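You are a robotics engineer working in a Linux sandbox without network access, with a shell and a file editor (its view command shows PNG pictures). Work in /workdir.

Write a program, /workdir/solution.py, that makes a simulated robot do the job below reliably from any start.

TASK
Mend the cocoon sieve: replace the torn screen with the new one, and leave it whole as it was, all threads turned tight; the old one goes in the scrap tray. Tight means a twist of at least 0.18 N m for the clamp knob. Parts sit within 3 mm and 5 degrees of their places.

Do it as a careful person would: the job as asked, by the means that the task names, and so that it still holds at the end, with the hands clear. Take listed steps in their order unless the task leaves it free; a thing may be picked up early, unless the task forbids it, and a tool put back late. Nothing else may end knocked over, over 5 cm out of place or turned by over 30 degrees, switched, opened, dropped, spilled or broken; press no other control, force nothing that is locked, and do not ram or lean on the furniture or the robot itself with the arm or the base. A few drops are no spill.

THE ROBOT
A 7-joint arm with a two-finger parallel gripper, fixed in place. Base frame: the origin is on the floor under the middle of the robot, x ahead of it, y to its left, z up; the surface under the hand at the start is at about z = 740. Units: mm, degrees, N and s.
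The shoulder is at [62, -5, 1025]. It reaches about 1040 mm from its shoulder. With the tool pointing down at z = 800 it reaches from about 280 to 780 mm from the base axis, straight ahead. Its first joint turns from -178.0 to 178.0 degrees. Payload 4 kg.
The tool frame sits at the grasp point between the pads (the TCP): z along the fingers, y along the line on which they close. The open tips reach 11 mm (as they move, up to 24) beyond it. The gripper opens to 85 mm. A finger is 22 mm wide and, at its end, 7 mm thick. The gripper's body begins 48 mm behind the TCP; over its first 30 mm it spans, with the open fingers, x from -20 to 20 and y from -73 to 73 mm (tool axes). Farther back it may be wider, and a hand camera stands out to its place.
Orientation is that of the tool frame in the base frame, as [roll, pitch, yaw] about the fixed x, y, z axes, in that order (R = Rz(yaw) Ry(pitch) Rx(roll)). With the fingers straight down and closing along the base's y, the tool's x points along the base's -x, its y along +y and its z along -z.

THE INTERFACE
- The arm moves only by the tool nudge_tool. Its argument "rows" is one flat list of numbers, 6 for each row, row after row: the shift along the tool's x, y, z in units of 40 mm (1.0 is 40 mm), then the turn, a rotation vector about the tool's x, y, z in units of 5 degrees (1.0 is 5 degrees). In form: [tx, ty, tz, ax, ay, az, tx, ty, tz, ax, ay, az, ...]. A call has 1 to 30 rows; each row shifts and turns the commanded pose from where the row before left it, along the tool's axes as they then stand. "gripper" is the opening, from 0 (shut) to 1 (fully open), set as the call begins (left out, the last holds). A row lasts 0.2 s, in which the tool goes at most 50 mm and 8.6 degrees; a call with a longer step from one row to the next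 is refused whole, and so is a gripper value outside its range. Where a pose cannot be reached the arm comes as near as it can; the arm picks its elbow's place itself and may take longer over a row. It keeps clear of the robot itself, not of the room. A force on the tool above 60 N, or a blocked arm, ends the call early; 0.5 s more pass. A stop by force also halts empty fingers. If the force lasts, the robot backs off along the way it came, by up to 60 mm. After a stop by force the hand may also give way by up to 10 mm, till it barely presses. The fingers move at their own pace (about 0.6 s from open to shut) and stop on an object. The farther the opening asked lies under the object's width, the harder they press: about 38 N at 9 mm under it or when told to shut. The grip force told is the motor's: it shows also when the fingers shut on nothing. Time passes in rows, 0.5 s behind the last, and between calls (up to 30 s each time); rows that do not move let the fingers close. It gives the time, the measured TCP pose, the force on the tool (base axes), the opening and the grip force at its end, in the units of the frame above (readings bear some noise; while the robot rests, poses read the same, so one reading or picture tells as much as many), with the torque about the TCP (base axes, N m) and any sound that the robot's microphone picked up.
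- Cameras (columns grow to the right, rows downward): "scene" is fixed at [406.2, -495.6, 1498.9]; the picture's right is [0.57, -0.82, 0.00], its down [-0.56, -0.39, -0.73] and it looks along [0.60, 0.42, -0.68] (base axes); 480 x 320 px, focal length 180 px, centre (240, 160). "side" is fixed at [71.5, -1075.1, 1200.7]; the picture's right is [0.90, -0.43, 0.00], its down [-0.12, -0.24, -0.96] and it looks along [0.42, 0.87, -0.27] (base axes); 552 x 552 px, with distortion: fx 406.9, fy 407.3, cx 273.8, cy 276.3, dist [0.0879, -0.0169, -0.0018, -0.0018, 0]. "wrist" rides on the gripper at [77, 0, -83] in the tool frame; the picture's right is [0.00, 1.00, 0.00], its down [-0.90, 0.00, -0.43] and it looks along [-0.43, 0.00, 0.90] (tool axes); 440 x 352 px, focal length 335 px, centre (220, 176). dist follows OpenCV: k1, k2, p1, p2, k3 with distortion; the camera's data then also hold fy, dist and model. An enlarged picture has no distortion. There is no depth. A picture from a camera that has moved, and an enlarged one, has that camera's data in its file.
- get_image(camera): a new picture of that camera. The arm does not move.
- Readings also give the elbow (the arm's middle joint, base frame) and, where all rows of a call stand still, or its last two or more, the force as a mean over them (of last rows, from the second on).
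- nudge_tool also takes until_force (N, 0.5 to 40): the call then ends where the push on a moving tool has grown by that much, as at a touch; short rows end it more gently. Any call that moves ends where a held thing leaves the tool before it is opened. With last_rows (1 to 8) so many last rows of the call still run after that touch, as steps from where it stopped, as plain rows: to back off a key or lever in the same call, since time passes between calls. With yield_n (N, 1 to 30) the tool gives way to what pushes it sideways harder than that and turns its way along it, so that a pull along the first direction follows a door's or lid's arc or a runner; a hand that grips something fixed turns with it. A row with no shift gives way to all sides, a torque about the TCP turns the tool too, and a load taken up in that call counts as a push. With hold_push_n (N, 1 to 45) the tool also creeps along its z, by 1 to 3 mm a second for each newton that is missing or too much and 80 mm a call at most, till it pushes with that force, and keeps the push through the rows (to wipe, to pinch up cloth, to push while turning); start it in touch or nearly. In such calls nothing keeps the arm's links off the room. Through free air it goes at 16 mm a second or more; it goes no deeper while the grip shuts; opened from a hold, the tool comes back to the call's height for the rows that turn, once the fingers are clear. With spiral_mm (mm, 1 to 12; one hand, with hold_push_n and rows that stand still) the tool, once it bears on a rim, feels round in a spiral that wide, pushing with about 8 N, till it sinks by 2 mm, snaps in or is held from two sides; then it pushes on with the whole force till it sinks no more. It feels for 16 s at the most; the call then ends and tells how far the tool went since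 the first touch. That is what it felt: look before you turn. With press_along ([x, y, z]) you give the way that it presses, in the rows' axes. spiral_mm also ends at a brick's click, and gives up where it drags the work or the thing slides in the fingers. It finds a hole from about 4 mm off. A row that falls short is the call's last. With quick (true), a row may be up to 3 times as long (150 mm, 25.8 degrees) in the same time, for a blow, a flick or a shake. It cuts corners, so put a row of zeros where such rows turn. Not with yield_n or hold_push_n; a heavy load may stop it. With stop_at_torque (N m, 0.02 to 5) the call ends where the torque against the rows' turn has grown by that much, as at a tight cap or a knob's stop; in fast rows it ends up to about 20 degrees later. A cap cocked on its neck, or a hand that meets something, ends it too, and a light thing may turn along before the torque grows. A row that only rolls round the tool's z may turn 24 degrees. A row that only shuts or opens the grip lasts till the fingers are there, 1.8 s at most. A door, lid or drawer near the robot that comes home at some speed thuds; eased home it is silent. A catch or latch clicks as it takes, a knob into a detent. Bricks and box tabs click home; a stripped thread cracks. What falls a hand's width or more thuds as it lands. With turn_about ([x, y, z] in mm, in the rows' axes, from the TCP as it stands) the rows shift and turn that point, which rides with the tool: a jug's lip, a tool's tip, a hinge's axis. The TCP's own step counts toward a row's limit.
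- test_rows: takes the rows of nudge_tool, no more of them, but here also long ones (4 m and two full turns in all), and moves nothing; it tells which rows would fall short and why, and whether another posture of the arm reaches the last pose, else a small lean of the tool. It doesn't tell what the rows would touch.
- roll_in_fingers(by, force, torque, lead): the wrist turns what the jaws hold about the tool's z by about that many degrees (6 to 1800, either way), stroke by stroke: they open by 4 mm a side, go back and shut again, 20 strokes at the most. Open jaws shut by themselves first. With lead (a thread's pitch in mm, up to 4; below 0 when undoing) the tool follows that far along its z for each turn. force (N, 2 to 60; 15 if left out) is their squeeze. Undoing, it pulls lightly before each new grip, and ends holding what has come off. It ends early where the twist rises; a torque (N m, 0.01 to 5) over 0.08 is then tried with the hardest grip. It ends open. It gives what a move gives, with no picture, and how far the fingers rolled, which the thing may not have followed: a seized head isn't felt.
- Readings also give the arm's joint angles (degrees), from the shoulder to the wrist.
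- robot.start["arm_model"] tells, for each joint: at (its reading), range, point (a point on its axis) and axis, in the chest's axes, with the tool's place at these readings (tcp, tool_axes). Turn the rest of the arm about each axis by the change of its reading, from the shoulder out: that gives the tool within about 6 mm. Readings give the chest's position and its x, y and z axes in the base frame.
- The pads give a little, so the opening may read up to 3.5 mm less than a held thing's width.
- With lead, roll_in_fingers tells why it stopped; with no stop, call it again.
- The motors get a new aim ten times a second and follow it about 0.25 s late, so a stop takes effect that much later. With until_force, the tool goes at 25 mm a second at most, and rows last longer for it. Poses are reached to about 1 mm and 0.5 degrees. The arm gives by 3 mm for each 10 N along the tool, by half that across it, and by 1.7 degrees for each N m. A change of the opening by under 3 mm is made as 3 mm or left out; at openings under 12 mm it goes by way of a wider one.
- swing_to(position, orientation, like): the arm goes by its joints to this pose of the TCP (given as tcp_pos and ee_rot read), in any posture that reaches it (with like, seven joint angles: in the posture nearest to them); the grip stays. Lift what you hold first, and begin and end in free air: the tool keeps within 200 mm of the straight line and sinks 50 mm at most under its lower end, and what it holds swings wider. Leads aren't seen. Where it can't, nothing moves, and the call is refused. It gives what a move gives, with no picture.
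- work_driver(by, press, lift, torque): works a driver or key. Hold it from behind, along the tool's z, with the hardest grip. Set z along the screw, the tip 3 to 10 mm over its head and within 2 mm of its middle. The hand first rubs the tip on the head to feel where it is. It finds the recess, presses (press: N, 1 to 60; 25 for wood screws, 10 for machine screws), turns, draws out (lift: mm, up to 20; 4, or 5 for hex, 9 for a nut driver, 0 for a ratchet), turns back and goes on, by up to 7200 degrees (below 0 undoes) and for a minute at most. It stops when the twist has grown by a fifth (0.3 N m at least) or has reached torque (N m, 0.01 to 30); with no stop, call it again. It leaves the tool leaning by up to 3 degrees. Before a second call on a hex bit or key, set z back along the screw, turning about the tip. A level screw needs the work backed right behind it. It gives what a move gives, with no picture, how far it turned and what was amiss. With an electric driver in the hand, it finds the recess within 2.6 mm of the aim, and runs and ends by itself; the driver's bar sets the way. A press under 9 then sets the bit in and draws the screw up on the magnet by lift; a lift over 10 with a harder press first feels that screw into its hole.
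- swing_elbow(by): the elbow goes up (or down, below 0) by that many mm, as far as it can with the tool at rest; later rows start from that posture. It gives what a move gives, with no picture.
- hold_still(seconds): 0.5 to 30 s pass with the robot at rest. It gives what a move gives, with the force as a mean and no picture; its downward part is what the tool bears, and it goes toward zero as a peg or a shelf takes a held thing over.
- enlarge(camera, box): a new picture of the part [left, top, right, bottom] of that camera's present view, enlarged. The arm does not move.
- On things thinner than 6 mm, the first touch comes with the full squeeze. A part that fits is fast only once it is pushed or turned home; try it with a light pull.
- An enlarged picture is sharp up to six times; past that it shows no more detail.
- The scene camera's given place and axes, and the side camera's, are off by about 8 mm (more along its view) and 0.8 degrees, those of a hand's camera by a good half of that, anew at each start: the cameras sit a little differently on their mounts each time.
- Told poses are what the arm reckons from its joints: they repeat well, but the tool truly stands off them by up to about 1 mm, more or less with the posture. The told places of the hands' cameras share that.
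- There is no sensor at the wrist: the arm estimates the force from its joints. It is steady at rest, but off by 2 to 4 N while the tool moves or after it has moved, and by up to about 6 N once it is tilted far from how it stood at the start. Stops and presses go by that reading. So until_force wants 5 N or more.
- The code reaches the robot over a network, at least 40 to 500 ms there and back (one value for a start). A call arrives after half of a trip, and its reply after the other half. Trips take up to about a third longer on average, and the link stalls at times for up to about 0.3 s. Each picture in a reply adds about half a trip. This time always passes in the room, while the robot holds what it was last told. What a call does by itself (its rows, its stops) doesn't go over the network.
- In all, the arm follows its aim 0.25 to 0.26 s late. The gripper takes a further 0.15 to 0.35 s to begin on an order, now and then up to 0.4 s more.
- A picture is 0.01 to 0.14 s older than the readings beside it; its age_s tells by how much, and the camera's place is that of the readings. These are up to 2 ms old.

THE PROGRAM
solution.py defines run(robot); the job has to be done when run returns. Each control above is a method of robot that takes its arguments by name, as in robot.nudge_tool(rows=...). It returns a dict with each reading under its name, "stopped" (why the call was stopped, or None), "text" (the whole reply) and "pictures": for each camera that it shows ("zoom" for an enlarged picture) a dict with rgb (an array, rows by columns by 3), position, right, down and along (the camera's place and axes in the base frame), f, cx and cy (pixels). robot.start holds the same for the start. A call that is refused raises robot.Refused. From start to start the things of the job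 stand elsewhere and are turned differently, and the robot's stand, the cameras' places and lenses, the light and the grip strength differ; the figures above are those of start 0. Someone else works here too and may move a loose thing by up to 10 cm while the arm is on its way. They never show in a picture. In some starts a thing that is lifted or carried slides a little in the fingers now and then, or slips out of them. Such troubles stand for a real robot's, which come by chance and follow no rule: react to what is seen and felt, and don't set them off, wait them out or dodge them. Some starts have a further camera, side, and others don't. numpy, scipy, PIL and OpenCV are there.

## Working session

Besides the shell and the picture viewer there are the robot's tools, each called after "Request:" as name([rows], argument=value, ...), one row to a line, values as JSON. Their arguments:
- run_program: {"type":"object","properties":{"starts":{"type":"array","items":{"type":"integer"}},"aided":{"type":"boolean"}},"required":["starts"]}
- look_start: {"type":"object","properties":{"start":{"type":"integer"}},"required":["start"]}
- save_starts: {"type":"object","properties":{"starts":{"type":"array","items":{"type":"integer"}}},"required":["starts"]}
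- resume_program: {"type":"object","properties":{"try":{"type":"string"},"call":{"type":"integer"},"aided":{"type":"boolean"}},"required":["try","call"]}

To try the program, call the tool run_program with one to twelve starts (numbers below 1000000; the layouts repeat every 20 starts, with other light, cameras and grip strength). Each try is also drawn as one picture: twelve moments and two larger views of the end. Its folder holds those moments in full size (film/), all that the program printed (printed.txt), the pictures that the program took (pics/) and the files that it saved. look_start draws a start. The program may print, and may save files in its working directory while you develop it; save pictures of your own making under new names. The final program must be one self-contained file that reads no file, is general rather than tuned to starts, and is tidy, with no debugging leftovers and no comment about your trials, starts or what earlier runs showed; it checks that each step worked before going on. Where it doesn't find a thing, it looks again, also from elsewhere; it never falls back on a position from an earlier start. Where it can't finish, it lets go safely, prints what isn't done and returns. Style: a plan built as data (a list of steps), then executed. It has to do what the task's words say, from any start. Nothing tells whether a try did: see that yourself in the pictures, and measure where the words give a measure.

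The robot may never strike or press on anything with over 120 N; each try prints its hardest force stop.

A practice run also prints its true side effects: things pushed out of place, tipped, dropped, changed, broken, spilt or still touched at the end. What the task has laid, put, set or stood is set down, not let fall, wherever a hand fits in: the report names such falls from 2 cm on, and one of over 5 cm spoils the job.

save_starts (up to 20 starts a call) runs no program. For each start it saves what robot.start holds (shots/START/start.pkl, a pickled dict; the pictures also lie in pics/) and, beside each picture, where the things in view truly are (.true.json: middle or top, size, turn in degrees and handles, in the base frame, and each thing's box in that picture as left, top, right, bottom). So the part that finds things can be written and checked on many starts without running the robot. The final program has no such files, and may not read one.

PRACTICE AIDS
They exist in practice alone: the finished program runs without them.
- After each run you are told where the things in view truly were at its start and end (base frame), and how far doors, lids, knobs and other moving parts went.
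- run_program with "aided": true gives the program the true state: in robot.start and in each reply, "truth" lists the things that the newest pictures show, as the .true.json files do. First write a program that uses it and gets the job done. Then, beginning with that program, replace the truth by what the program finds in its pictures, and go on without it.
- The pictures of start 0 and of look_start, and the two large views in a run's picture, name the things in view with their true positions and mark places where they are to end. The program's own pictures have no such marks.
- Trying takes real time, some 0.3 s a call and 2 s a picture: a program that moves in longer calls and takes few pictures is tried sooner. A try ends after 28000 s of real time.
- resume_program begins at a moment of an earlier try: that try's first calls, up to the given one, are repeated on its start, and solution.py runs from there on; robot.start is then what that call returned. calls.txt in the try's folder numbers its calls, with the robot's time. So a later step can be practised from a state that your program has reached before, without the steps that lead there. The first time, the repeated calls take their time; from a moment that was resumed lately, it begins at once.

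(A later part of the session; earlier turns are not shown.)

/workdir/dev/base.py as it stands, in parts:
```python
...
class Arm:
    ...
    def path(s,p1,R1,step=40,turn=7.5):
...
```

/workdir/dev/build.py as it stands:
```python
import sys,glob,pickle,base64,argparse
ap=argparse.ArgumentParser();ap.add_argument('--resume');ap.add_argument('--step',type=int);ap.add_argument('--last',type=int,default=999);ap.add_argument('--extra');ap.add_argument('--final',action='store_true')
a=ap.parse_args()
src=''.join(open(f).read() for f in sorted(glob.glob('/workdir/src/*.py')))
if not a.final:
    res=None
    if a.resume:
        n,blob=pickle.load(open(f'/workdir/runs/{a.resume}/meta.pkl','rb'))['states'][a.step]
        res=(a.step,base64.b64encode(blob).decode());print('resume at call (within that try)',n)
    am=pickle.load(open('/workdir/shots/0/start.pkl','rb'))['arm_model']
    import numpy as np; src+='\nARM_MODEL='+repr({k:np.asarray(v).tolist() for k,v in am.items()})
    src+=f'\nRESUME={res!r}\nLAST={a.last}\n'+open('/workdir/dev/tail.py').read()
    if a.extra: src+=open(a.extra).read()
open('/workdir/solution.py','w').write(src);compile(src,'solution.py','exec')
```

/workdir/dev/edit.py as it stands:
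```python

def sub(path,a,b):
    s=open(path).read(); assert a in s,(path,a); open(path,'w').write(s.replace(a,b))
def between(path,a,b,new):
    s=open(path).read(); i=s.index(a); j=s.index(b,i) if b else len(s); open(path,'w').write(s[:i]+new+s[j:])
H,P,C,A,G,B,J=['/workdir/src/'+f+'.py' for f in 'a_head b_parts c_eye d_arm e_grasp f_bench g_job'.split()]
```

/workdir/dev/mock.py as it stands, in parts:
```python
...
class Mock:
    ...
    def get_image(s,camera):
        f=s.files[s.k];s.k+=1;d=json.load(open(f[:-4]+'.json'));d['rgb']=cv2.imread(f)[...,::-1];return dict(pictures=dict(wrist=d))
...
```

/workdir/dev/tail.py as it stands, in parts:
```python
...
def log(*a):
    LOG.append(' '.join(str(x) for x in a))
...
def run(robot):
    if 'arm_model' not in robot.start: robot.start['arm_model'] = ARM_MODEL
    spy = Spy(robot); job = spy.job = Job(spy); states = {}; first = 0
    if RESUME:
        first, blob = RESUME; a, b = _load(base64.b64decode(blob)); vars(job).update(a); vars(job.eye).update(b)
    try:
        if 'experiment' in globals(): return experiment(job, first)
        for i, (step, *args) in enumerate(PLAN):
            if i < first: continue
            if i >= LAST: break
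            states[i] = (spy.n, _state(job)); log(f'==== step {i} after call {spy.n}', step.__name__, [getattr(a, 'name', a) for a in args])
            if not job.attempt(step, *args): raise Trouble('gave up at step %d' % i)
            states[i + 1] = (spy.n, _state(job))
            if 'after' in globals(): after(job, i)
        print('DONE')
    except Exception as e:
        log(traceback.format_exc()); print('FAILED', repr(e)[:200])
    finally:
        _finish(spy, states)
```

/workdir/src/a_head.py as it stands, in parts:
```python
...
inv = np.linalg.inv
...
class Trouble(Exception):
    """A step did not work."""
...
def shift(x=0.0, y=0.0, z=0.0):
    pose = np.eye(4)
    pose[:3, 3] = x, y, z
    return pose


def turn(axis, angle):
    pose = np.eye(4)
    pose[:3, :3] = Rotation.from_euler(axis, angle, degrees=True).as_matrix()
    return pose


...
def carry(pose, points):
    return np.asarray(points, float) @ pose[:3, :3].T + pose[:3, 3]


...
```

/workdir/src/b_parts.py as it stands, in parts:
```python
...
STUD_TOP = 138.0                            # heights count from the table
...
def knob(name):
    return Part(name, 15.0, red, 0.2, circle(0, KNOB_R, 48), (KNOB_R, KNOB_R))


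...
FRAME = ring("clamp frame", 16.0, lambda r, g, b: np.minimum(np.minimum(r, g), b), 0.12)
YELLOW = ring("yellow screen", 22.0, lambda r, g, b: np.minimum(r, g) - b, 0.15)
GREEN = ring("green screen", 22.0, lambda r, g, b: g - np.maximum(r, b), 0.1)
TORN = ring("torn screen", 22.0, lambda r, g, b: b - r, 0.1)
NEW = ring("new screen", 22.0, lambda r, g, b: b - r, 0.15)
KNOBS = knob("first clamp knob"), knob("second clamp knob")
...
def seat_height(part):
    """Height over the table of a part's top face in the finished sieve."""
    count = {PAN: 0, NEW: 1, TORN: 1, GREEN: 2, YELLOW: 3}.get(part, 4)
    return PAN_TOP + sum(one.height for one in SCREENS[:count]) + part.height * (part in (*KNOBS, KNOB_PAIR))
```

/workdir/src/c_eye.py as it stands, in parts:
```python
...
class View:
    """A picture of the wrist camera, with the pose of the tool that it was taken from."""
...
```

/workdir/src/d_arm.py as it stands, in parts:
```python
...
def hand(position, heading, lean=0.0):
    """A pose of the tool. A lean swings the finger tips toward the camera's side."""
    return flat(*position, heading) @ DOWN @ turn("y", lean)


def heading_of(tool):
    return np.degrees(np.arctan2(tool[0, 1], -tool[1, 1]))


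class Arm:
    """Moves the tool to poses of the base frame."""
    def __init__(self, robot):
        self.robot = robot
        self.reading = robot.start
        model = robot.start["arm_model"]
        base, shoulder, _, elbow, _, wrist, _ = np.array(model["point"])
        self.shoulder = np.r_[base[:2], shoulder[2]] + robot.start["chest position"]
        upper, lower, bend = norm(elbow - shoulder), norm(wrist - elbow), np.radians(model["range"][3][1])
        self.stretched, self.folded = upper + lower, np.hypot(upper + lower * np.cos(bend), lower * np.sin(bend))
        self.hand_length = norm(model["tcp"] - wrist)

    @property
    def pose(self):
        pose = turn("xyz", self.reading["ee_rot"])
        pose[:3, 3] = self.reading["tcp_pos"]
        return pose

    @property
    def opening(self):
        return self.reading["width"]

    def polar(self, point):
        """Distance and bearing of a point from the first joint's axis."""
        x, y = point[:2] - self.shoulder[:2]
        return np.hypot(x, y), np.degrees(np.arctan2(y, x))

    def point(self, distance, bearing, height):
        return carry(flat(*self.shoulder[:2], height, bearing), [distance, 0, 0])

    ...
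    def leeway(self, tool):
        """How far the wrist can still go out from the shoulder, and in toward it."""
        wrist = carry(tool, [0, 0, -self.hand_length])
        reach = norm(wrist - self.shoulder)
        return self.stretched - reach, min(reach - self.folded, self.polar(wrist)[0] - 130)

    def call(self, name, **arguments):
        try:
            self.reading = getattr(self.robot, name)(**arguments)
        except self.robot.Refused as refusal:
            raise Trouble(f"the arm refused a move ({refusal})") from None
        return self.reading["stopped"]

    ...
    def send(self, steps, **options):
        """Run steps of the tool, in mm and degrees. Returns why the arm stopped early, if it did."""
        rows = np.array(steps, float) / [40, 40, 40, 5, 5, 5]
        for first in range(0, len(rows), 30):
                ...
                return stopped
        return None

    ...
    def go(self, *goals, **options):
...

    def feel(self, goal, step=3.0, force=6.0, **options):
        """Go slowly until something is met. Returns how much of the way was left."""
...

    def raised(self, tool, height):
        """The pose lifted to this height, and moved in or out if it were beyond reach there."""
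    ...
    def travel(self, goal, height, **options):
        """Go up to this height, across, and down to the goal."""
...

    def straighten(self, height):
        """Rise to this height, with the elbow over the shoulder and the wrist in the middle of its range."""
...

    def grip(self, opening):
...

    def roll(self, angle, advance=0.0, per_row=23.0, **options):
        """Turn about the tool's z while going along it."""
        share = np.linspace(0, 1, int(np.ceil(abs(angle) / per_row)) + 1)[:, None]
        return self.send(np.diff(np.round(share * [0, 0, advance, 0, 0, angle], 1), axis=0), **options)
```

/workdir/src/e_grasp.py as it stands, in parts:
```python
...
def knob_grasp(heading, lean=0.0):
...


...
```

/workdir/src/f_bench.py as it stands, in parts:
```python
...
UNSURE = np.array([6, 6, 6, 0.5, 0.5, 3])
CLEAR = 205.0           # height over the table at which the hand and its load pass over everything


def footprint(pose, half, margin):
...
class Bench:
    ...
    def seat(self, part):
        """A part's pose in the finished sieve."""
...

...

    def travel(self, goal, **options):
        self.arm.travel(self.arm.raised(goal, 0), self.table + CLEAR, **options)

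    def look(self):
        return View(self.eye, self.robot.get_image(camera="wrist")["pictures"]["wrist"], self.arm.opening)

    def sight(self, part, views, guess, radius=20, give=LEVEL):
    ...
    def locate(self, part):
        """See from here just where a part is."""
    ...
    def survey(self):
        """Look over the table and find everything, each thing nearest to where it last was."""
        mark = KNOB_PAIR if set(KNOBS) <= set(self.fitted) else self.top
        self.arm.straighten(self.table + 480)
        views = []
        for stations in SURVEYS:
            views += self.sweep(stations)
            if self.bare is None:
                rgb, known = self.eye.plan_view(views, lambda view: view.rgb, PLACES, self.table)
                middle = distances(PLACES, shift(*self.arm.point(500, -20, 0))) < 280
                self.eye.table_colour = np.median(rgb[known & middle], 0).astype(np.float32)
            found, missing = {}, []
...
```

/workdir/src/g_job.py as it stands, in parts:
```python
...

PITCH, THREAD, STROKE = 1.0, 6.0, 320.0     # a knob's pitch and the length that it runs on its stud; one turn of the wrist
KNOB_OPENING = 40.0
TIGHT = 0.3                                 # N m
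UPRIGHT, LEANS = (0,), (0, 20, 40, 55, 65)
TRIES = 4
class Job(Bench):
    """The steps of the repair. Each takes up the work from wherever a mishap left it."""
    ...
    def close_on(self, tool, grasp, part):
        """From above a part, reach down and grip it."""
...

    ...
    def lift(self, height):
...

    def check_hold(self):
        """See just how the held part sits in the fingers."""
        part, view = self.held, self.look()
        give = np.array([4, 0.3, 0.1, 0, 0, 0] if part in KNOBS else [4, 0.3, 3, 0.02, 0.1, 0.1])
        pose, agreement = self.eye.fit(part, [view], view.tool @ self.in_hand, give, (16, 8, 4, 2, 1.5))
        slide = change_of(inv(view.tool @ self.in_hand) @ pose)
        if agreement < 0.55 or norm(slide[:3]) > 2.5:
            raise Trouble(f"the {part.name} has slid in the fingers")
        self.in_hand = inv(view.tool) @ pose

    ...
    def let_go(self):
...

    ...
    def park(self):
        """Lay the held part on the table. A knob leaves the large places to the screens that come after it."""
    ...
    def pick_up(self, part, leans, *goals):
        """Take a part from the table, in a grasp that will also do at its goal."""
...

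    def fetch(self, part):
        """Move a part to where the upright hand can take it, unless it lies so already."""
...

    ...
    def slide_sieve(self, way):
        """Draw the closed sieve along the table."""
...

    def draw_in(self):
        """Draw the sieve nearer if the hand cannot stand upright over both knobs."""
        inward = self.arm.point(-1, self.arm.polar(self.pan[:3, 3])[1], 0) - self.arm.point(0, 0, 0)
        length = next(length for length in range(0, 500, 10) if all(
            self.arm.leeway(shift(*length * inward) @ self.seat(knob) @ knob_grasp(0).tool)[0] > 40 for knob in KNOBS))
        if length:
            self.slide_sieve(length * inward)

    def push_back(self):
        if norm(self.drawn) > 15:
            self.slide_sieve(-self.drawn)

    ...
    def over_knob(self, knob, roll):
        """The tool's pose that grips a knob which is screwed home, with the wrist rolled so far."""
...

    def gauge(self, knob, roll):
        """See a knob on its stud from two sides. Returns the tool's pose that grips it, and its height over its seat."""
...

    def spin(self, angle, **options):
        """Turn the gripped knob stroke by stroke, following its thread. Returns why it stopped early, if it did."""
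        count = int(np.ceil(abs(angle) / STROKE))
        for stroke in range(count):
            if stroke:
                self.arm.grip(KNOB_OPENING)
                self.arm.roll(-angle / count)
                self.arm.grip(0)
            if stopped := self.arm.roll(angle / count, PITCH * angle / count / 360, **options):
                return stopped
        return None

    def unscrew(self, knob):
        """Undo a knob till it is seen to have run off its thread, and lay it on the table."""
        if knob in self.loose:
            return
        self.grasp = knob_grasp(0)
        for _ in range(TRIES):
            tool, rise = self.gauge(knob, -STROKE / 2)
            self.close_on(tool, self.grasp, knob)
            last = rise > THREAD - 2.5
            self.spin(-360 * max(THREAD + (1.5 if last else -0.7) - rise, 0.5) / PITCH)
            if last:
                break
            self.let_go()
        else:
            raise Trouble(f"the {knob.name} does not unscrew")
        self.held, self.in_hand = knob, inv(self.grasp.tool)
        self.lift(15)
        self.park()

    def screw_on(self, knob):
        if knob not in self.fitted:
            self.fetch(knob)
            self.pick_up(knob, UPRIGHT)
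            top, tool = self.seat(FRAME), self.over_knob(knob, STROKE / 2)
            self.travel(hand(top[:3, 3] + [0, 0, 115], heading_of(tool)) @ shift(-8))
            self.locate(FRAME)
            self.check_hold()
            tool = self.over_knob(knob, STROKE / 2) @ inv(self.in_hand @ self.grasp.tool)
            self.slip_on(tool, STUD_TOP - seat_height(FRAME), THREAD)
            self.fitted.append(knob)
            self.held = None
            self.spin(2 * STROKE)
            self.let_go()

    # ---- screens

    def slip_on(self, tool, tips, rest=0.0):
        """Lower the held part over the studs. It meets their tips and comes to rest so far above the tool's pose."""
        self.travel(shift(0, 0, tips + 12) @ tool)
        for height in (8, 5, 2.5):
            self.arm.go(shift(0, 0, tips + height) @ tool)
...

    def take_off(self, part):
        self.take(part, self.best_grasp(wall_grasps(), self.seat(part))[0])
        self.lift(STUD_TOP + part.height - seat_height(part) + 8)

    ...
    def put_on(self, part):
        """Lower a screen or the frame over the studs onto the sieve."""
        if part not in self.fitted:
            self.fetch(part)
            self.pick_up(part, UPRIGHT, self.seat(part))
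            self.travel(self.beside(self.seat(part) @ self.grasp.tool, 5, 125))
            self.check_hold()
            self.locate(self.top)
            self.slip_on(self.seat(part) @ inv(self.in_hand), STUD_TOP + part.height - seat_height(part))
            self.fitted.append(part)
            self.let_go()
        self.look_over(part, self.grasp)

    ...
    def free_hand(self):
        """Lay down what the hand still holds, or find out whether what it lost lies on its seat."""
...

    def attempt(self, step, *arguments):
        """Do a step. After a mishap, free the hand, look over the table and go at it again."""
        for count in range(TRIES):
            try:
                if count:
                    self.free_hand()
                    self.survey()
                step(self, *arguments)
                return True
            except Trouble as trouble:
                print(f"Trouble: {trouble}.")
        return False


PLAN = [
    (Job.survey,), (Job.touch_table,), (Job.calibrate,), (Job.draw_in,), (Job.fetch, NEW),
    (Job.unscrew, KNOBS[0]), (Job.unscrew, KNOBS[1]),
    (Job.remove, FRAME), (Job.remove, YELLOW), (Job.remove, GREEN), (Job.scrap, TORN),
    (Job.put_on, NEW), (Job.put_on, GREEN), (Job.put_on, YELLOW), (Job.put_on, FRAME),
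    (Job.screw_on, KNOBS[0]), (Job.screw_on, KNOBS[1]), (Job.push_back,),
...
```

```bash
cd /workdir; grep -l "roll_in" runs/*/calls.txt runs/*/printed.txt 2>/dev/null; grep -h "roll_in" runs/00*/calls.txt | cut -c1-200 | head -12;  grep -h -A3 "fingers rolled" runs/00*/printed.txt | cut -c1-420 | head -30; ls runs/013_start45
```

```text
runs/003_start0/calls.txt
runs/013_start45/calls.txt
runs/003_start0/printed.txt
10 41.5 s roll_in_fingers
13 79.8 s roll_in_fingers
16 118.1 s roll_in_fingers
19 155.5 s roll_in_fingers
22 193.1 s roll_in_fingers
25 231.1 s roll_in_fingers
roll_in_fingers {'by': -360, 'force': 30, 'lead': -1.0} |t 41.5 [453.8, 91.5, 893.4] [179.8, 0.1, -151.1] F [-0.9, -1.8, 1.1] M [0.36, -0.14, 0.11] w 41.6 0.1 J [-26.1, 37.2, -59.3, 106.4, 37.3, 58.4, 160.0] None ['mean force: [-1.0, -1.65, 1.15]', 'fingers rolled: -360.0', 'strokes: 3']
time: 41.5
tcp_pos: [453.8, 91.5, 893.4]
ee_rot: [179.8, 0.1, -151.1]
--
fingers rolled: -360.0
strokes: 3 ['stopped', 'text', 'time', 'tcp_pos', 'ee_rot', 'force', 'mean force', 'moment', 'width', 'grasp_force', 'joint angles', 'elbow', 'chest position', 'chest axes', 'fingers rolled', 'strokes', 'truth', 'pictures']
   T sieve pan [373.0, 46.0, 809.0] -151.0 0 [740.0, 878.0]
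   T clamp knob [454.0, 92.0, 874.0] -151.0 0 [867.0, 882.0]
   T clamp knob [292.0, 1.0, 873.0] -151.0 0 [866.0, 881.0]
roll_in_fingers {'by': -360, 'force': 30, 'lead': -1.0} |t 79.8 [453.9, 91.7, 895.0] [-179.9, -0.1, -151.6] F [-1.6, 1.0, 0.4] M [-0.02, -0.38, -0.06] w 41.6 0.0 J [-26.0, 37.5, -60.0, 106.1, 37.9, 59.3, 158.8] None ['mean force: [-1.7, 0.95, 0.33]', 'fingers rolled: -360.0', 'strokes: 3']
 ['stopped', 'text', 'time', 'tcp_pos', 'ee_rot', 'force', 'mean force', 'moment', 'width', 'grasp_force', 'joint angles', 'elbow', 'chest position', 'chest axes', 'fingers rolled', 'strokes', 'truth', 'pictures']
   T sieve pan [373.0, 46.0, 809.0] -151.0 0 [740.0, 878.0]
   T clamp knob [454.0, 92.0, 875.0] -152.0 0 [868.0, 883.0]
   T clamp knob [292.0, 1.0, 873.0] -151.0 0 [866.0, 881.0]
roll_in_fingers {'by': -360, 'force': 30, 'lead': -1.0} |t 118.1 [453.7, 91.9, 895.4] [-179.5, 0.0, -151.5] F [-0.9, -0.5, 1.3] M [0.15, -0.19, -0.05] w 41.6 0.1 J [-29.5, 42.8, -69.3, 106.2, 45.4, 64.5, 151.5] None ['mean force: [-0.95, -0.61, 1.21]', 'fingers rolled: -360.0', 'strokes: 3']
 ['stopped', 'text', 'time', 'tcp_pos', 'ee_rot', 'force', 'mean force', 'moment', 'width', 'grasp_force', 'joint angles', 'elbow', 'chest position', 'chest axes', 'fingers rolled', 'strokes', 'truth', 'pictures']
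   T sieve pan [373.0, 46.0, 809.0] -151.0 0 [740.0, 878.0]
   T clamp knob [454.0, 92.0, 876.0] -152.0 0 [869.0, 884.0]
   T clamp knob [292.0, 1.0, 873.0] -151.0 0 [866.0, 881.0]
roll_in_fingers {'by': -360, 'force': 30, 'lead': -1.0} |t 155.5 [453.6, 91.8, 896.6] [-179.9, 0.5, -151.4] F [-0.7, 0.6, 0.4] M [-0.04, -0.17, 0.01] w 41.6 0.0 J [-30.2, 42.6, -69.6, 106.4, 45.1, 63.9, 152.2] None ['mean force: [-0.74, 0.63, 0.42]', 'fingers rolled: -360.0', 'strokes: 3']
 ['stopped', 'text', 'time', 'tcp_pos', 'ee_rot', 'force', 'mean force', 'moment', 'width', 'grasp_force', 'joint angles', 'elbow', 'chest position', 'chest axes', 'fingers rolled', 'strokes', 'truth', 'pictures']
   T sieve pan [373.0, 46.0, 809.0] -151.0 0 [740.0, 878.0]
   T clamp knob [454.0, 92.0, 877.0] -152.0 0 [870.0, 885.0]
   T clamp knob [292.0, 1.0, 873.0] -151.0 0 [866.0, 881.0]
roll_in_fingers {'by': -360, 'force': 30, 'lead': -1.0} |t 193.1 [453.7, 91.8, 897.6] [179.4, 0.5, -151.3] F [-0.9, 0.5, 0.4] M [0.04, -0.22, 0.05] w 41.6 0.1 J [-31.0, 43.1, -70.5, 106.3, 45.0, 64.2, 152.5] None ['mean force: [-0.99, 0.53, 0.32]', 'fingers rolled: -360.0', 'strokes: 3']
 ['stopped', 'text', 'time', 'tcp_pos', 'ee_rot', 'force', 'mean force', 'moment', 'width', 'grasp_force', 'joint angles', 'elbow', 'chest position', 'chest axes', 'fingers rolled', 'strokes', 'truth', 'pictures']
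   T sieve pan [373.0, 47.0, 809.0] -151.0 0 [740.0, 878.0]
   T clamp knob [454.0, 92.0, 878.0] -152.0 0 [871.0, 886.0]
   T clamp knob [292.0, 1.0, 873.0] -151.0 0 [866.0, 881.0]
calls.txt
film
film.png
log.txt
meta.pkl
pics
printed.txt
solution.py
```

```bash
cd /workdir; grep -h -A9 "^roll_in" runs/003_start0/printed.txt | tail -12 | cut -c1-520; tail -12 runs/003_start0/printed.txt | cut -c1-300; tail -5 runs/003_start0/calls.txt
```

```text
   T clamp knob [454.0, 92.0, 877.0] -152.0 0 [870.0, 885.0]
   T clamp knob [292.0, 1.0, 873.0] -151.0 0 [866.0, 881.0]
roll_in_fingers {'by': -360, 'force': 30, 'lead': -1.0} |t 193.1 [453.7, 91.8, 897.6] [179.4, 0.5, -151.3] F [-0.9, 0.5, 0.4] M [0.04, -0.22, 0.05] w 41.6 0.1 J [-31.0, 43.1, -70.5, 106.3, 45.0, 64.2, 152.5] None ['mean force: [-0.99, 0.53, 0.32]', 'fingers rolled: -360.0', 'strokes: 3']
 ['stopped', 'text', 'time', 'tcp_pos', 'ee_rot', 'force', 'mean force', 'moment', 'width', 'grasp_force', 'joint angles', 'elbow', 'chest position', 'chest axes', 'fingers rolled', 'strokes', 'truth', 'pictures']
   T sieve pan [373.0, 47.0, 809.0] -151.0 0 [740.0, 878.0]
   T clamp knob [454.0, 92.0, 878.0] -152.0 0 [871.0, 886.0]
   T clamp knob [292.0, 1.0, 873.0] -151.0 0 [866.0, 881.0]
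roll_in_fingers {'by': -360, 'force': 30, 'lead': -1.0} |t 231.1 [453.8, 91.9, 899.3] [179.4, 0.3, -151.5] F [-0.8, 0.1, 1.2] M [0.22, -0.18, 0.12] w 41.6 0.0 J [-30.0, 41.5, -68.2, 105.9, 42.9, 63.2, 154.3] None ['mean force: [-0.86, 0.07, 1.14]', 'fingers rolled: -360.0', 'strokes: 3']
 ['stopped', 'text', 'time', 'tcp_pos', 'ee_rot', 'force', 'mean force', 'moment', 'width', 'grasp_force', 'joint angles', 'elbow', 'chest position', 'chest axes', 'fingers rolled', 'strokes', 'truth', 'pictures']
   T sieve pan [373.0, 47.0, 809.0] -151.0 0 [740.0, 878.0]
   T clamp knob [454.0, 92.0, 879.0] -153.0 0 [872.0, 887.0]
   T clamp knob [292.0, 1.0, 873.0] -151.0 0 [866.0, 881.0]
   T clamp knob [454.0, 92.0, 877.0] -152.0 0 [870.0, 885.0]
   T clamp knob [292.0, 1.0, 873.0] -151.0 0 [866.0, 881.0]
roll_in_fingers {'by': -360, 'force': 30, 'lead': -1.0} |t 193.1 [453.7, 91.8, 897.6] [179.4, 0.5, -151.3] F [-0.9, 0.5, 0.4] M [0.04, -0.22, 0.05] w 41.6 0.1 J [-31.0, 43.1, -70.5, 106.3, 45.0, 64.2, 152.5] None ['mean force: [-0.99, 0.53, 0.32]', 'fingers rolled: -360.0', 'strokes: 3']
 ['stopped', 'text', 'time', 'tcp_pos', 'ee_rot', 'force', 'mean force', 'moment', 'width', 'grasp_force', 'joint angles', 'elbow', 'chest position', 'chest axes', 'fingers rolled', 'strokes', 'truth', 'pictures']
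   T sieve pan [373.0, 47.0, 809.0] -151.0 0 [740.0, 878.0]
   T clamp knob [454.0, 92.0, 878.0] -152.0 0 [871.0, 886.0]
   T clamp knob [292.0, 1.0, 873.0] -151.0 0 [866.0, 881.0]
roll_in_fingers {'by': -360, 'force': 30, 'lead': -1.0} |t 231.1 [453.8, 91.9, 899.3] [179.4, 0.3, -151.5] F [-0.8, 0.1, 1.2] M [0.22, -0.18, 0.12] w 41.6 0.0 J [-30.0, 41.5, -68.2, 105.9, 42.9, 63.2, 154.3] None ['mean force: [-0.86, 0.07, 1.14]', 'fingers rolled: -360.0', 'strokes: 3']
 ['stopped', 'text', 'time', 'tcp_pos', 'ee_rot', 'force', 'mean force', 'moment', 'width', 'grasp_force', 'joint angles', 'elbow', 'chest position', 'chest axes', 'fingers rolled', 'strokes', 'truth', 'pictures']
   T sieve pan [373.0, 47.0, 809.0] -151.0 0 [740.0, 878.0]
   T clamp knob [454.0, 92.0, 879.0] -153.0 0 [872.0, 887.0]
   T clamp knob [292.0, 1.0, 873.0] -151.0 0 [866.0, 881.0]
24 193.5 s get_image
25 231.1 s roll_in_fingers
26 231.3 s get_image
27 231.4 s get_image
28 231.7 s enlarge
```

```bash
cd /workdir; cp -r src /tmp/src_v013; cat > /tmp/e1.py <<'E'
import sys; sys.path.insert(0,'/workdir/dev')
from edit import *
# ---- arm
sub(A,'''        self.reading = robot.start
        model''','''        self.take_in(robot.start)
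        model''')
between(A,'    @property\n    def pose(self):','    def polar(','''    def take_in(self, reading):
        self.reading, self.opening = reading, reading["width"]
        self.pose = shift(*reading["tcp_pos"]) @ turn("xyz", reading["ee_rot"])

''')
sub(A,'            self.reading = getattr(self.robot, name)(**arguments)','            self.take_in(getattr(self.robot, name)(**arguments))')
between(A,'\n    def roll(self',None,'\n\n')
# ---- bench
sub(B,'''        return View(self.eye, self.robot.get_image(camera="wrist")["pictures"]["wrist"], self.arm.opening)
''','''        """Take a picture. It tells the tool's pose more finely than the readings do."""
        view = View(self.eye, self.robot.get_image(camera="wrist")["pictures"]["wrist"], self.arm.opening)
        self.arm.pose = view.tool
        return view
''')
# ---- job
between(J,'PITCH, THREAD, STROKE','UPRIGHT, LEANS','''PITCH, THREAD = 1.0, 6.0                    # a knob's pitch, and the length that it runs on its stud
TIGHT = 0.3                                 # N m
UNDO, DO_UP = -60, 60                       # the wrist's roll at which a stroke begins
''')
between(J,'    def spin(self','    def take_off(self','''    def unscrew(self, knob):
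        """Undo a knob till it comes off its stud, and lay it on the table."""
        if knob in self.loose:
            return
        self.grasp = knob_grasp(0)
        self.close_on(self.gauge(knob, UNDO)[0], self.grasp, knob)
        for _ in range(3):
            self.arm.call("roll_in_fingers", by=-1440, force=30, lead=-PITCH)
            if abs(self.arm.opening - self.grasp.thickness) < 4:
                break
        else:
            raise Trouble(f"the {knob.name} does not unscrew")
        self.held, self.in_hand = knob, inv(self.grasp.tool)
        self.arm.grip(0)
        self.lift(15)
        self.park()

    def set_on_stud(self, knob):
        """Bring a knob from the table to the start of its thread."""
        self.fetch(knob)
        self.pick_up(knob, UPRIGHT)
        top, tips = self.seat(FRAME), STUD_TOP - seat_height(FRAME)
        self.travel(hand(top[:3, 3] + [0, 0, 115], heading_of(self.over_knob(knob, DO_UP))) @ shift(-8))
        self.locate(FRAME)
        self.travel(shift(0, 0, tips + 15) @ self.over_knob(knob, DO_UP))
        self.check_hold()
        tool = self.over_knob(knob, DO_UP) @ inv(self.in_hand @ self.grasp.tool)
        if self.arm.feel(shift(0, 0, THREAD - 1) @ tool, step=1.5) > 4:
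            self.arm.send(np.zeros((5, 6)), hold_push_n=8, spiral_mm=4)
        if self.arm.pose[2, 3] - tool[2, 3] > THREAD + 2.5:
            raise Trouble(f"the {knob.name} does not go onto its stud")
        self.fitted.append(knob)
        self.held = None

    def screw_on(self, knob):
        """Run a knob down its stud till it is tight."""
        if knob in self.fitted:
            self.close_on(self.gauge(knob, DO_UP)[0], self.grasp, knob)
        else:
            self.set_on_stud(knob)
        for _ in range(3):
            self.arm.call("roll_in_fingers", by=1440, force=20, torque=TIGHT, lead=PITCH)
            if self.arm.reading["fingers rolled"] < 1400:
                break
        else:
            raise Trouble(f"the {knob.name} does not get tight")
        self.let_go()
        if self.gauge(knob, DO_UP)[1] > 1.5:
            raise Trouble(f"the {knob.name} is not home")

    # ---- screens

    def slip_on(self, part):
        """Lower the held screen onto its seat. It is wiggled at the studs' tips, so that both find their holes."""
        tips = STUD_TOP + part.height - seat_height(part)
        self.travel(shift(0, 0, tips + 18) @ self.seat(part) @ inv(self.in_hand))
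        self.check_hold()
        tool = self.seat(part) @ inv(self.in_hand)
        wiggle = [shift(*carry(turn("z", 137.5 * index), [1.3, 0, tips + height])) @ tool
                  for index, height in enumerate(np.arange(1.5, -5.5, -0.25))]
        self.arm.go(shift(0, 0, tips + 3) @ tool, *wiggle, step=1.6, until_force=15)
        if self.arm.feel(shift(0, 0, -1.5) @ tool, step=4, force=8) > 4:
            raise Trouble(f"the {part.name} sticks on the studs")

''')
sub(J,'''            self.slip_on(self.seat(part) @ inv(self.in_hand), STUD_TOP + part.height - seat_height(part))
''','''            self.slip_on(part)
''')
sub(J,'[4, 0.3, 3, 0.02, 0.1, 0.1])','[4, 0.5, 3, 0.02, 0.1, 0.3])')
E
python3 /tmp/e1.py
cat > dev/x4.py <<'E'

PLAN[:] = PLAN[:4] + [(Job.unscrew, KNOBS[1]), (Job.screw_on, KNOBS[1])]
_call = Arm.call
def _c(self, name, **k):
    r = _call(self, name, **k)
    if name == 'roll_in_fingers' or 'spiral_mm' in k: log('REPLY', {a: b for a, b in self.reading.items() if a not in ('text', 'truth', 'pictures', 'chest axes', 'chest position', 'elbow')}, repr(self.reading['text'][-400:]))
    return r
Arm.call = _c
E
python3 dev/build.py --extra dev/x4.py; grep -n "STROKE\|KNOB_OPENING\|\.roll(" src/*.py
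```

```text
(no output)
```

Request:
run_program(starts=[53,42], aided=true)

```text
start 53: the program ran to its end; ended at 520 s after 107 calls; force stops 0; side effects: none; picture: runs/016_start53/film.png
truly, at the start (base frame, mm): sieve pan middle [339.0, 55.0, 809.0], turned -139.0 degrees; new screen middle [699.0, -376.0, 751.0], turned -93.0 degrees; green screen middle [339.0, 55.0, 817.0], turned -139.0 degrees; yellow screen middle [339.0, 55.0, 839.0], turned -139.0 degrees; clamp frame middle [339.0, 55.0, 858.0], turned -139.0 degrees; clamp knob middle [410.0, 116.0, 873.0], turned -139.0 degrees; clamp knob middle [269.0, -5.0, 873.0], turned -139.0 degrees; torn screen middle [339.0, 55.0, 795.0], turned -139.0 degrees; scrap tray top [614.0, -7.0, 744.0], turned -82.0 degrees
truly, at the end (base frame, mm): sieve pan middle [339.0, 55.0, 809.0], turned -139.0 degrees; new screen middle [699.0, -376.0, 751.0], turned -93.0 degrees; green screen middle [339.0, 55.0, 817.0], turned -139.0 degrees; yellow screen middle [339.0, 55.0, 839.0], turned -139.0 degrees; clamp frame middle [339.0, 55.0, 858.0], turned -139.0 degrees; clamp knob middle [409.0, 116.0, 873.0], turned -139.0 degrees; clamp knob middle [268.0, -5.0, 874.0], turned 103.0 degrees; torn screen middle [339.0, 55.0, 795.0], turned -139.0 degrees; scrap tray top [614.0, -7.0, 744.0], turned -82.0 degrees; scrap tray middle [614.0, -7.0, 757.0], turned -82.0 degrees
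Trouble: the second clamp knob is not home.
DONE

start 42: the program ran to its end; ended at 547 s after 107 calls; force stops 0; side effects: none; picture: runs/016_start42/film.png
truly, at the start (base frame, mm): sieve pan middle [543.0, -275.0, 809.0], turned -164.0 degrees; new screen middle [744.0, -567.0, 751.0], turned -98.0 degrees; green screen middle [543.0, -275.0, 817.0], turned -164.0 degrees; yellow screen middle [543.0, -275.0, 839.0], turned -164.0 degrees; clamp frame middle [543.0, -275.0, 858.0], turned -164.0 degrees; clamp knob middle [632.0, -250.0, 873.0], turned -164.0 degrees; clamp knob middle [453.0, -300.0, 873.0], turned -164.0 degrees; torn screen middle [543.0, -275.0, 795.0], turned -164.0 degrees; scrap tray top [653.0, 71.0, 744.0], turned -108.0 degrees
truly, at the end (base frame, mm): sieve pan middle [542.0, -274.0, 809.0], turned -164.0 degrees; new screen middle [744.0, -567.0, 751.0], turned -98.0 degrees; green screen middle [542.0, -274.0, 817.0], turned -164.0 degrees; yellow screen middle [542.0, -274.0, 839.0], turned -164.0 degrees; clamp frame middle [542.0, -274.0, 858.0], turned -164.0 degrees; clamp knob middle [631.0, -249.0, 873.0], turned -164.0 degrees; clamp knob middle [452.0, -299.0, 874.0], turned -42.0 degrees; torn screen middle [542.0, -274.0, 795.0], turned -164.0 degrees; scrap tray top [653.0, 71.0, 744.0], turned -108.0 degrees
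Trouble: the second clamp knob is not home.
DONE
```

```bash
cd /workdir; for s in 53 42; do echo "== $s"; grep -v "spot\|  fit" runs/016_start$s/log.txt | awk '/step 4/{f=1} f' | grep "roll_in\|rise\|TROUBLE\|set_on_stud  \|slid\|lift<unscrew\|clamp knob [0-9]" | grep -v ^REPLY | sed -E "s/[][{}',]//g; s/TRUTH.*(clamp knob [^;]*; clamp knob [^;]*).*/T \1/" | cut -c1-300; done; grep ^REPLY runs/016_start53/log.txt | tail -3 | cut -c1-900
```

```text
== 53
      gauge rise 0.30
#45 t159.9 unscrew roll_in_fingers by: -1440 force: 30 lead: -1.0 268.7 -5.1 894.2 -179.4 -0.2 148.0 F 0.4 -1.1 1.2 M 0.2 0.08 0.02 w 41.0 J -2 2 -1 139 1 40 149  fingers rolled: -930.0 strokes: 6
#46 t230.0 unscrew roll_in_fingers by: -1440 force: 30 lead: -1.0 268.0 -5.3 896.0 179.8 -0.2 147.6 F 1.1 -0.5 0.3 M 0.12 0.18 -0.07 w 40.7 J -4 1 -2 139 0 40 150  fingers rolled: -720.0 strokes: 5
#47 t281.9 unscrew roll_in_fingers by: -1440 force: 30 lead: -1.0 269.1 -5.5 902.2 -179.6 -0.6 147.3 F -0.2 -0.2 0.4 M -0.04 -0.08 -0.19 w 27.4 J -4 0 -2 138 0 43 149 STOP it has come off its thread and is still held fingers rolled: -540.0 strokes: 4 stopped: it has come off its thread and is still 
#49 t284.0 lift<unscrew  until_force: 8 n: 3 sum: 0.2 -0.1 -15.0 0.0 0.0 0.0 268.9 -5.5 917.8 -179.6 -0.6 147.3 F -1.0 -0.4 0.5 M 0.15 -0.16 -0.14 w 27.4 J -4 -2 -2 136 0 47 149  
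#57 pic18 look<locate<look_over<set_down  TRUTH clamp knob 258.0 -204.0 747.0 -19.0 0
#60 t309.0 close_on<take<pick_up<set_on_stud  n: 2 sum: -0.3 -0.2 49.9 0.2 0.3 0.2 258.0 -203.4 786.3 -180.0 0.0 -123.0 F 1.4 0.2 1.1 M 0.02 0.22 0.18 w 43.9 J -37 28 12 136 -18 17 -58  
#61 t311.0 close_on<take<pick_up<set_on_stud  until_force: 6.0 n: 7 sum: 0.7 0.1 20.3 0.0 0.0 -0.3 258.1 -204.0 766.0 -180.0 0.0 -122.5 F 1.2 -0.6 1.2 M 0.04 0.07 0.05 w 43.9 J -40 32 8 137 -20 12 -56  
#62 t312.8 close_on<take<pick_up<set_on_stud  gripper: 0 n: 1 sum: 0.0 0.0 0.0 0.0 0.0 0.0 257.9 -204.5 766.2 -180.0 0.0 -122.5 F 1.0 -0.4 1.2 M 0.1 0.08 0.06 w 27.4 J -40 32 8 137 -20 12 -56  
#65 pic20 look<locate<set_on_stud<screw_on  TRUTH clamp knob 335.0 47.0 963.0 162.0 1
#67 pic21 look<check_hold<set_on_stud<screw_on  TRUTH clamp knob 268.0 -7.0 900.0 162.0 1
      check_hold slid -0.76  0.02 -0.14 -0.   -0.   -0.  
#69 t389.8 screw_on roll_in_fingers by: 1440 force: 20 torque: 0.3 lead: 1.0 267.4 -5.2 895.8 -179.6 0.2 -151.8 F 0.6 -0.4 1.5 M 0.0 0.09 0.0 w 41.0 J -1 0 0 139 0 40 -151  fingers rolled: 930.0 strokes: 6
#73 pic22 look<gauge<screw_on  T clamp knob 409.0 116.0 873.0 -139.0 0; clamp knob 268.0 -5.0 877.0 -47.0 0
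      gauge rise 3.44
!!!! TROUBLE the second clamp knob is not home
      gauge rise 3.74
#101 t510.4 screw_on roll_in_fingers by: 1440 force: 20 torque: 0.3 lead: 1.0 268.5 -5.0 894.1 -179.1 0.1 -151.9 F 0.5 -1.1 0.4 M 0.11 0.12 -0.07 w 41.0 J 8 0 9 140 1 39 -152  fingers rolled: 930.0 strokes: 6
#105 pic34 look<gauge<screw_on  TRUTH clamp knob 268.0 -5.0 874.0 103.0 0
      gauge rise 1.09
== 42
      gauge rise -0.12
#45 t154.8 unscrew roll_in_fingers by: -1440 force: 30 lead: -1.0 452.7 -299.6 895.0 -180.0 0.1 162.3 F -0.6 0.4 -0.3 M 0.08 0.17 0.03 w 41.6 J -65 42 -47 89 33 64 173  fingers rolled: -800.0 strokes: 5
#46 t226.0 unscrew roll_in_fingers by: -1440 force: 30 lead: -1.0 453.2 -299.1 898.7 -179.9 0.0 162.3 F -1.5 0.2 -0.9 M 0.17 0.12 0.02 w 41.2 J -65 42 -49 88 34 65 172  fingers rolled: -720.0 strokes: 5
#47 t293.7 unscrew roll_in_fingers by: -1440 force: 30 lead: -1.0 452.7 -299.1 906.8 -179.8 0.2 162.3 F -1.7 1.3 -1.0 M -0.31 -0.03 0.1 w 26.9 J -68 44 -54 88 37 68 169 STOP it has come off its thread and is still held fingers rolled: -720.0 strokes: 5 stopped: it has come off its thread and is stil
#49 t296.0 lift<unscrew  until_force: 8 n: 3 sum: -0.1 -0.1 -15.0 0.0 0.0 0.0 452.7 -299.0 921.8 -179.8 0.2 162.3 F -0.9 0.6 -2.0 M -0.15 -0.1 0.09 w 26.9 J -68 43 -55 87 36 69 170  
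#57 pic18 look<locate<look_over<set_down  T clamp knob 632.0 -249.0 873.0 -164.0 0; clamp knob 366.0 -324.0 747.0 -18.0 0
#60 t321.2 close_on<take<pick_up<set_on_stud  n: 2 sum: 0.1 0.8 49.3 0.1 0.0 0.2 365.5 -323.6 786.7 179.9 0.0 -123.0 F 0.0 0.4 0.3 M -0.04 0.23 0.12 w 43.9 J -40 39 11 106 -12 36 -66  
#61 t323.3 close_on<take<pick_up<set_on_stud  until_force: 6.0 n: 7 sum: -0.3 0.2 20.7 0.1 0.0 -0.3 365.8 -322.6 766.0 179.9 0.0 -122.5 F -1.4 -0.5 -1.5 M 0.13 0.07 0.0 w 43.9 J -40 41 10 107 -12 33 -65  
#62 t325.4 close_on<take<pick_up<set_on_stud  gripper: 0 n: 1 sum: 0.0 0.0 0.0 0.0 0.0 0.0 365.7 -322.5 765.9 -180.0 0.0 -122.5 F -0.8 1.0 -0.6 M -0.13 0.13 -0.02 w 26.9 J -40 41 10 107 -12 33 -65  
#65 pic20 look<locate<set_on_stud<screw_on  TRUTH clamp knob 535.0 -278.0 963.0 127.0 0
#67 pic21 look<check_hold<set_on_stud<screw_on  TRUTH clamp knob 453.0 -300.0 899.0 128.0 0
      check_hold slid  1.04  0.08  0.12  0.   -0.    0.  
#69 t404.5 screw_on roll_in_fingers by: 1440 force: 20 torque: 0.3 lead: 1.0 452.6 -298.9 895.7 -179.6 -0.1 112.4 F 0.0 -0.5 -0.6 M 0.34 0.05 0.01 w 41.2 J -2 45 62 91 -41 70 -175  fingers rolled: 990.0 strokes: 6
#73 pic22 look<gauge<screw_on  TRUTH clamp knob 453.0 -299.0 877.0 -142.0 0
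      gauge rise 3.29
!!!! TROUBLE the second clamp knob is not home
      gauge rise 3.24
#101 t534.8 screw_on roll_in_fingers by: 1440 force: 20 torque: 0.3 lead: 1.0 451.8 -298.2 893.2 -179.8 -0.1 122.3 F -1.3 1.5 -1.9 M -0.15 0.0 0.16 w 41.2 J -3 44 59 92 -40 68 -167  fingers rolled: 980.0 strokes: 6
#105 pic34 look<gauge<screw_on  T clamp knob 631.0 -249.0 873.0 -164.0 0; clamp knob 452.0 -299.0 874.0 -42.0 0
      gauge rise 0.72
REPLY {'stopped': 'it has come off its thread and is still held', 'time': 281.9, 'tcp_pos': [269.1, -5.5, 902.2], 'ee_rot': [-179.6, -0.6, 147.3], 'force': [-0.2, -0.2, 0.4], 'moment': [-0.04, -0.08, -0.19], 'width': 27.4, 'grasp_force': 35.5, 'joint angles': [-4.2, 0.5, -2.4, 137.6, 0.1, 42.6, 149.1], 'fingers rolled': -540.0, 'strokes': 4} '-5.5, 902.2]\nee_rot: [-179.6, -0.6, 147.3]\nforce: [-0.2, -0.2, 0.4]\nmoment: [-0.04, -0.08, -0.19]\nwidth: 27.4\ngrasp_force: 35.5\njoint angles: [-4.2, 0.5, -2.4, 137.6, 0.1, 42.6, 149.1]\nelbow: [63.0, -6.1, 1446.1]\nchest position: [0.2, -0.0, 1024.7]\nchest axes: [[1.0, 0.0, 0.0], [0.0, 1.0, 0.0], [0.0, 0.0, 1.0]]\nfingers rolled: -540.0\nstrokes: 4\nstopped: it has come off its thread and is still held'
REPLY {'stopped': None, 'time': 389.8, 'tcp_pos': [267.4, -5.2, 895.8], 'ee_rot': [-179.6, 0.2, -151.8], 'force': [0.6, -0.4, 1.5], 'mean force': [0.49, -0.31, 1.51], 'moment': [0.0, 0.09, 0.0], 'width': 41.0, 'grasp_force': 0.0, 'joint angles': [-1.4, 0.4, 0.0, 139.4, 0.4, 39.8, -150.7], 'fingers rolled': 930.0, 'strokes': 6} 'time: 389.8\ntcp_pos: [267.4, -5.2, 895.8]\nee_rot: [-179.6, 0.2, -151.8]\nforce: [0.6, -0.4, 1.5]\nmean force: [0.49, -0.31, 1.51]\nmoment: [0.0, 0.09, 0.0]\nwidth: 41.0\ngrasp_force: 0.0\njoint angles: [-1.4, 0.4, 0.0, 139.4, 0.4, 39.8, -150.7]\nelbow: [63.0, -4.9, 1446.1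]\nchest position: [0.2, -0.0, 1024.7]\nchest axes: [[1.0, 0.0, 0.0], [0.0, 1.0, 0.0], [0.0, 0.0, 1.0]]\nfingers rolled: 930.0\nstrokes: 6'
REPLY {'stopped': None, 'time': 510.4, 'tcp_pos': [268.5, -5.0, 894.1], 'ee_rot': [-179.1, 0.1, -151.9], 'force': [0.5, -1.1, 0.4], 'mean force': [0.56, -1.1, 0.45], 'moment': [0.11, 0.12, -0.07], 'width': 41.0, 'grasp_force': 0.1, 'joint angles': [8.3, 0.4, 9.0, 139.9, 1.1, 39.1, -152.1], 'fingers rolled': 930.0, 'strokes': 6} 'time: 510.4\ntcp_pos: [268.5, -5.0, 894.1]\nee_rot: [-179.1, 0.1, -151.9]\nforce: [0.5, -1.1, 0.4]\nmean force: [0.56, -1.1, 0.45]\nmoment: [0.11, 0.12, -0.07]\nwidth: 41.0\ngrasp_force: 0.1\njoint angles: [8.3, 0.4, 9.0, 139.9, 1.1, 39.1, -152.1]\nelbow: [65.0, -4.9, 1445.9]\nchest position: [0.2, -0.0, 1024.7]\nchest axes: [[1.0, 0.0, 0.0], [0.0, 1.0, 0.0], [0.0, 0.0, 1.0]]\nfingers rolled: 930.0\nstrokes: 6'
```

```bash
cd /workdir; cat > /tmp/e2.py <<'E'
import sys; sys.path.insert(0,'/workdir/dev')
from edit import *
between(J,'    def unscrew(self','    def set_on_stud(','''    def wind(self, knob, sense, **options):
        """Turn the gripped knob along its thread, stroke by stroke, till it comes off or is tight."""
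        turned = 0.0
        while not self.arm.call("roll_in_fingers", by=sense * 720, lead=sense * PITCH, **options):
            turned += max(abs(self.arm.reading["fingers rolled"]), 180)
            if turned > 360 * (THREAD + 3) / PITCH:
                raise Trouble(f"the {knob.name} does not follow its thread")

    def unscrew(self, knob):
        """Undo a knob till it comes off its stud, and lay it on the table."""
        if knob in self.loose:
            return
        self.draw_in()
        self.grasp = knob_grasp(0)
        self.close_on(self.gauge(knob, UNDO)[0], self.grasp, knob)
        self.wind(knob, -1, force=30)
        if abs(self.arm.opening - self.grasp.thickness) > 4:
            raise Trouble(f"the {knob.name} has not come off")
        self.held, self.in_hand = knob, inv(self.grasp.tool)
        self.arm.grip(0)
        self.lift(15)
        self.park()

''')
between(J,'    def screw_on(self','    # ---- screens','''    def screw_on(self, knob):
        """Run a knob down its stud till it is tight."""
        self.draw_in()
        self.grasp = knob_grasp(0)
        if knob in self.fitted:
            self.close_on(self.gauge(knob, DO_UP)[0], self.grasp, knob)
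        else:
            self.set_on_stud(knob)
        self.wind(knob, 1, force=20, torque=TIGHT)
        self.let_go()
        if self.gauge(knob, DO_UP)[1] > 1.5:
            raise Trouble(f"the {knob.name} is not home")

''')
between(J,'    def draw_in(self','    def push_back','''    def draw_in(self):
        """Draw the sieve nearer if the hand cannot stand upright over both knobs."""
        inward = self.arm.point(-1, self.arm.polar(self.pan[:3, 3])[1], 0) - self.arm.point(0, 0, 0)
        lengths = np.arange(0.0, 500.0, 5.0)
        spare = np.array([min(self.arm.leeway(shift(*length * inward) @ self.seat(knob) @ knob_grasp(0).tool)[0]
                              for knob in KNOBS) for length in lengths])
        if spare[0] < 28:
            self.slide_sieve(lengths[np.argmax(spare > 40)] * inward)

''')
between(J,'    def attempt(self',None,'''    def attempt(self, step, *parts):
        """Do a step. After a mishap, free the hand, look over the table and go at it again."""
        for count in range(TRIES):
            try:
                if count:
                    self.free_hand()
                    self.survey()
                step(self, *parts)
                return True
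            except Trouble as trouble:
                print(f"Trouble: {trouble}.")
        return False

    def stand_clear(self):
        self.arm.go(self.arm.raised(self.arm.pose, self.table + CLEAR + 80))

    def give_up(self):
        """Put down what the hand holds, right under it if there is no better place, and stand clear."""
        with suppress(Trouble):
            self.free_hand()
        with suppress(Trouble):
            if self.held:
                self.arm.feel(shift(0, 0, self.table - self.arm.pose[2, 3]) @ self.arm.pose, step=5)
                self.let_go()
            self.stand_clear()


PLAN = [
    (Job.survey,), (Job.touch_table,), (Job.calibrate,), (Job.draw_in,), (Job.fetch, NEW),
    (Job.unscrew, KNOBS[0]), (Job.unscrew, KNOBS[1]),
    (Job.remove, FRAME), (Job.remove, YELLOW), (Job.remove, GREEN), (Job.scrap, TORN),
    (Job.put_on, NEW), (Job.put_on, GREEN), (Job.put_on, YELLOW), (Job.put_on, FRAME),
    (Job.screw_on, KNOBS[0]), (Job.screw_on, KNOBS[1]), (Job.push_back,), (Job.stand_clear,),
]


def describe(step, *parts):
    return " ".join([step.__name__.replace("_", " "), *(part.name for part in parts)])


def run(robot):
    job = Job(robot)
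    for index, step in enumerate(PLAN):
        if not job.attempt(*step):
            job.give_up()
            print("Not done:", ", ".join(describe(*left) for left in PLAN[index:]))
            return
    print("The sieve is mended.")
''')
sub(B,'''    def travel(self, goal, **options):
''','''    def travel(self, goal, **options):
        if self.arm.wound_up:
            self.arm.straighten(self.table + HIGH)
''')
sub(B,'self.arm.straighten(self.table + 480)','self.arm.straighten(self.table + HIGH)')
sub(B,'''pass over everything
''','''pass over everything
HIGH = 480.0            # and at which the arm can swing freely
''')
sub(A,'''    def polar(self''','''    @property
    def wound_up(self):
        """Whether the first joint has strayed far from the hand's bearing."""
        return abs(self.reading["joint angles"][0] - self.polar(self.pose[:3, 3])[1]) > 85

    def polar(self''')
sub('/workdir/dev/tail.py',"raise Trouble('gave up at step %d' % i)","job.give_up(); raise Trouble('gave up at step %d' % i)")
E
python3 /tmp/e2.py; python3 dev/build.py; cat dev/mock.py
```

```text
from pics import *
import pics
START=pickle.load(open('/workdir/shots/0/start.pkl','rb'))
class Mock:
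    Refused=KeyError
    def __init__(s,run):
        s.start=dict(START);s.T=turn('xyz',START['ee_rot']);s.T[:3,3]=START['tcp_pos'];s.w=85.;s.rows=0;s.q7=136.8;s.min_spare=1e9
        s.files=sorted(glob.glob(f'/workdir/runs/{run}/pics/*_wrist.png'))[1:];s.k=0
    def nudge_tool(s,rows,gripper=None,**kw):
        for r in np.reshape(rows,(-1,6)):
            c=r*[40,40,40,5,5,5]; assert norm(c[:3])<=50 and (norm(c[3:])<=8.6 or (norm(c[3:5])==0 and abs(c[5])<=24)),c
            a=s.arm.wrist_roll(s.T); s.T=s.T@nudged(c); s.q7+=wrap(s.arm.wrist_roll(s.T)-a); s.rows+=1
            sp=min(s.arm.leeway(s.T)); s.min_spare=min(s.min_spare,sp); assert abs(s.q7)<185,s.q7
        if gripper is not None: s.w=gripper*85
        return dict(tcp_pos=s.T[:3,3].copy(),ee_rot=Rotation.from_matrix(s.T[:3,:3]).as_euler('xyz',degrees=True),width=s.w,stopped=None,**{'joint angles':[0]*6+[s.q7]})
    def get_image(s,camera):
        f=s.files[s.k];s.k+=1;d=json.load(open(f[:-4]+'.json'));d['rgb']=cv2.imread(f)[...,::-1];return dict(pictures=dict(wrist=d))
class J(Job):
    rise={}
    def locate(s,part): return s.place_of(part)
    def check_hold(s): pass
    def close_on(s,tool,grasp,part):
        s.arm.go(tool); s.arm.grip(grasp.thickness); s.ev.append(f'{part.name[:6]}:L{grasp.lean:.0f}{"g" if grasp.thickness==32 else ""},sp{min(s.arm.leeway(tool)):.0f},r{s.arm.wrist_roll(tool):.0f}')
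    def gauge(s,knob,roll):
        s.travel(shift(0,0,54)@s.over_knob(knob,roll));r=s.rise.get(knob,0);s.rise[knob]=7;return shift(0,0,r)@s.over_knob(knob,roll),r
    def sweep(s,st):
        s.robot.k=0;s.arm.grip(85);return [s.look() for _ in range(min(7,len(s.robot.files)))]
    def touch_table(s): pass
    def __init__(s,m): Job.__init__(s,m); s.arm.straighten=lambda h:None
    def calibrate(s): pass
    def find_room(s,part,*a):
        t=time.time();p=Job.find_room(s,part,*a);s.placed.append((part,p)) if part is s.held else 0;s.cpu=max(s.cpu,time.time()-t);return p
def one(run):
    m=Mock(run);j=J(m);m.arm=j.arm;j.ev=[];j.placed=[];j.rise={};j.cpu=0;dr=0;pan=np.eye(4)
    try:
        for step,*a in PLAN:
            getattr(j,step.__name__)(*a)
            if step.__name__=='draw_in': dr=norm(j.drawn);pan=j.pan
        r='ok'
    except Trouble as e: r=str(e)
    print(run,r,'drawn',round(dr),'rows',m.rows,'minspare',round(m.min_spare),'cpu',round(j.cpu,1),' '.join(e for e in j.ev if 'first' not in e and 'second' not in e))
    im=np.dstack([j.bare*90]*3).astype(np.uint8)
    for part,p in j.placed+[(PAN,pan),(TRAY,j.loose[TRAY])]:
        if p is None: continue
        c=carry(p,[[x*part.half[0],y*part.half[1],0] for x,y in((1,1),(1,-1),(-1,-1),(-1,1))])
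        col={NEW:(255,100,0),GREEN:(0,255,0),YELLOW:(0,255,255),FRAME:(255,255,255),PAN:(255,0,255),TRAY:(120,160,160)}.get(part,(0,0,255))
        cv2.polylines(im,[np.c_[(c[:,1]+900)/3,(c[:,0]-150)/3].astype(np.int32)],True,col,1)
    return label(im[::-1,::-1][40:,40:460].copy(),run)
if __name__=='__main__':
    runs=sys.argv[1:] or [r.split('/')[-1] for r in sorted([f for f in glob.glob("/workdir/runs/009*")+glob.glob("/workdir/runs/010*") if f[-2:] not in ("21","30")])]
    sheet([one(r) for r in runs],4,'/workdir/v.png')
```

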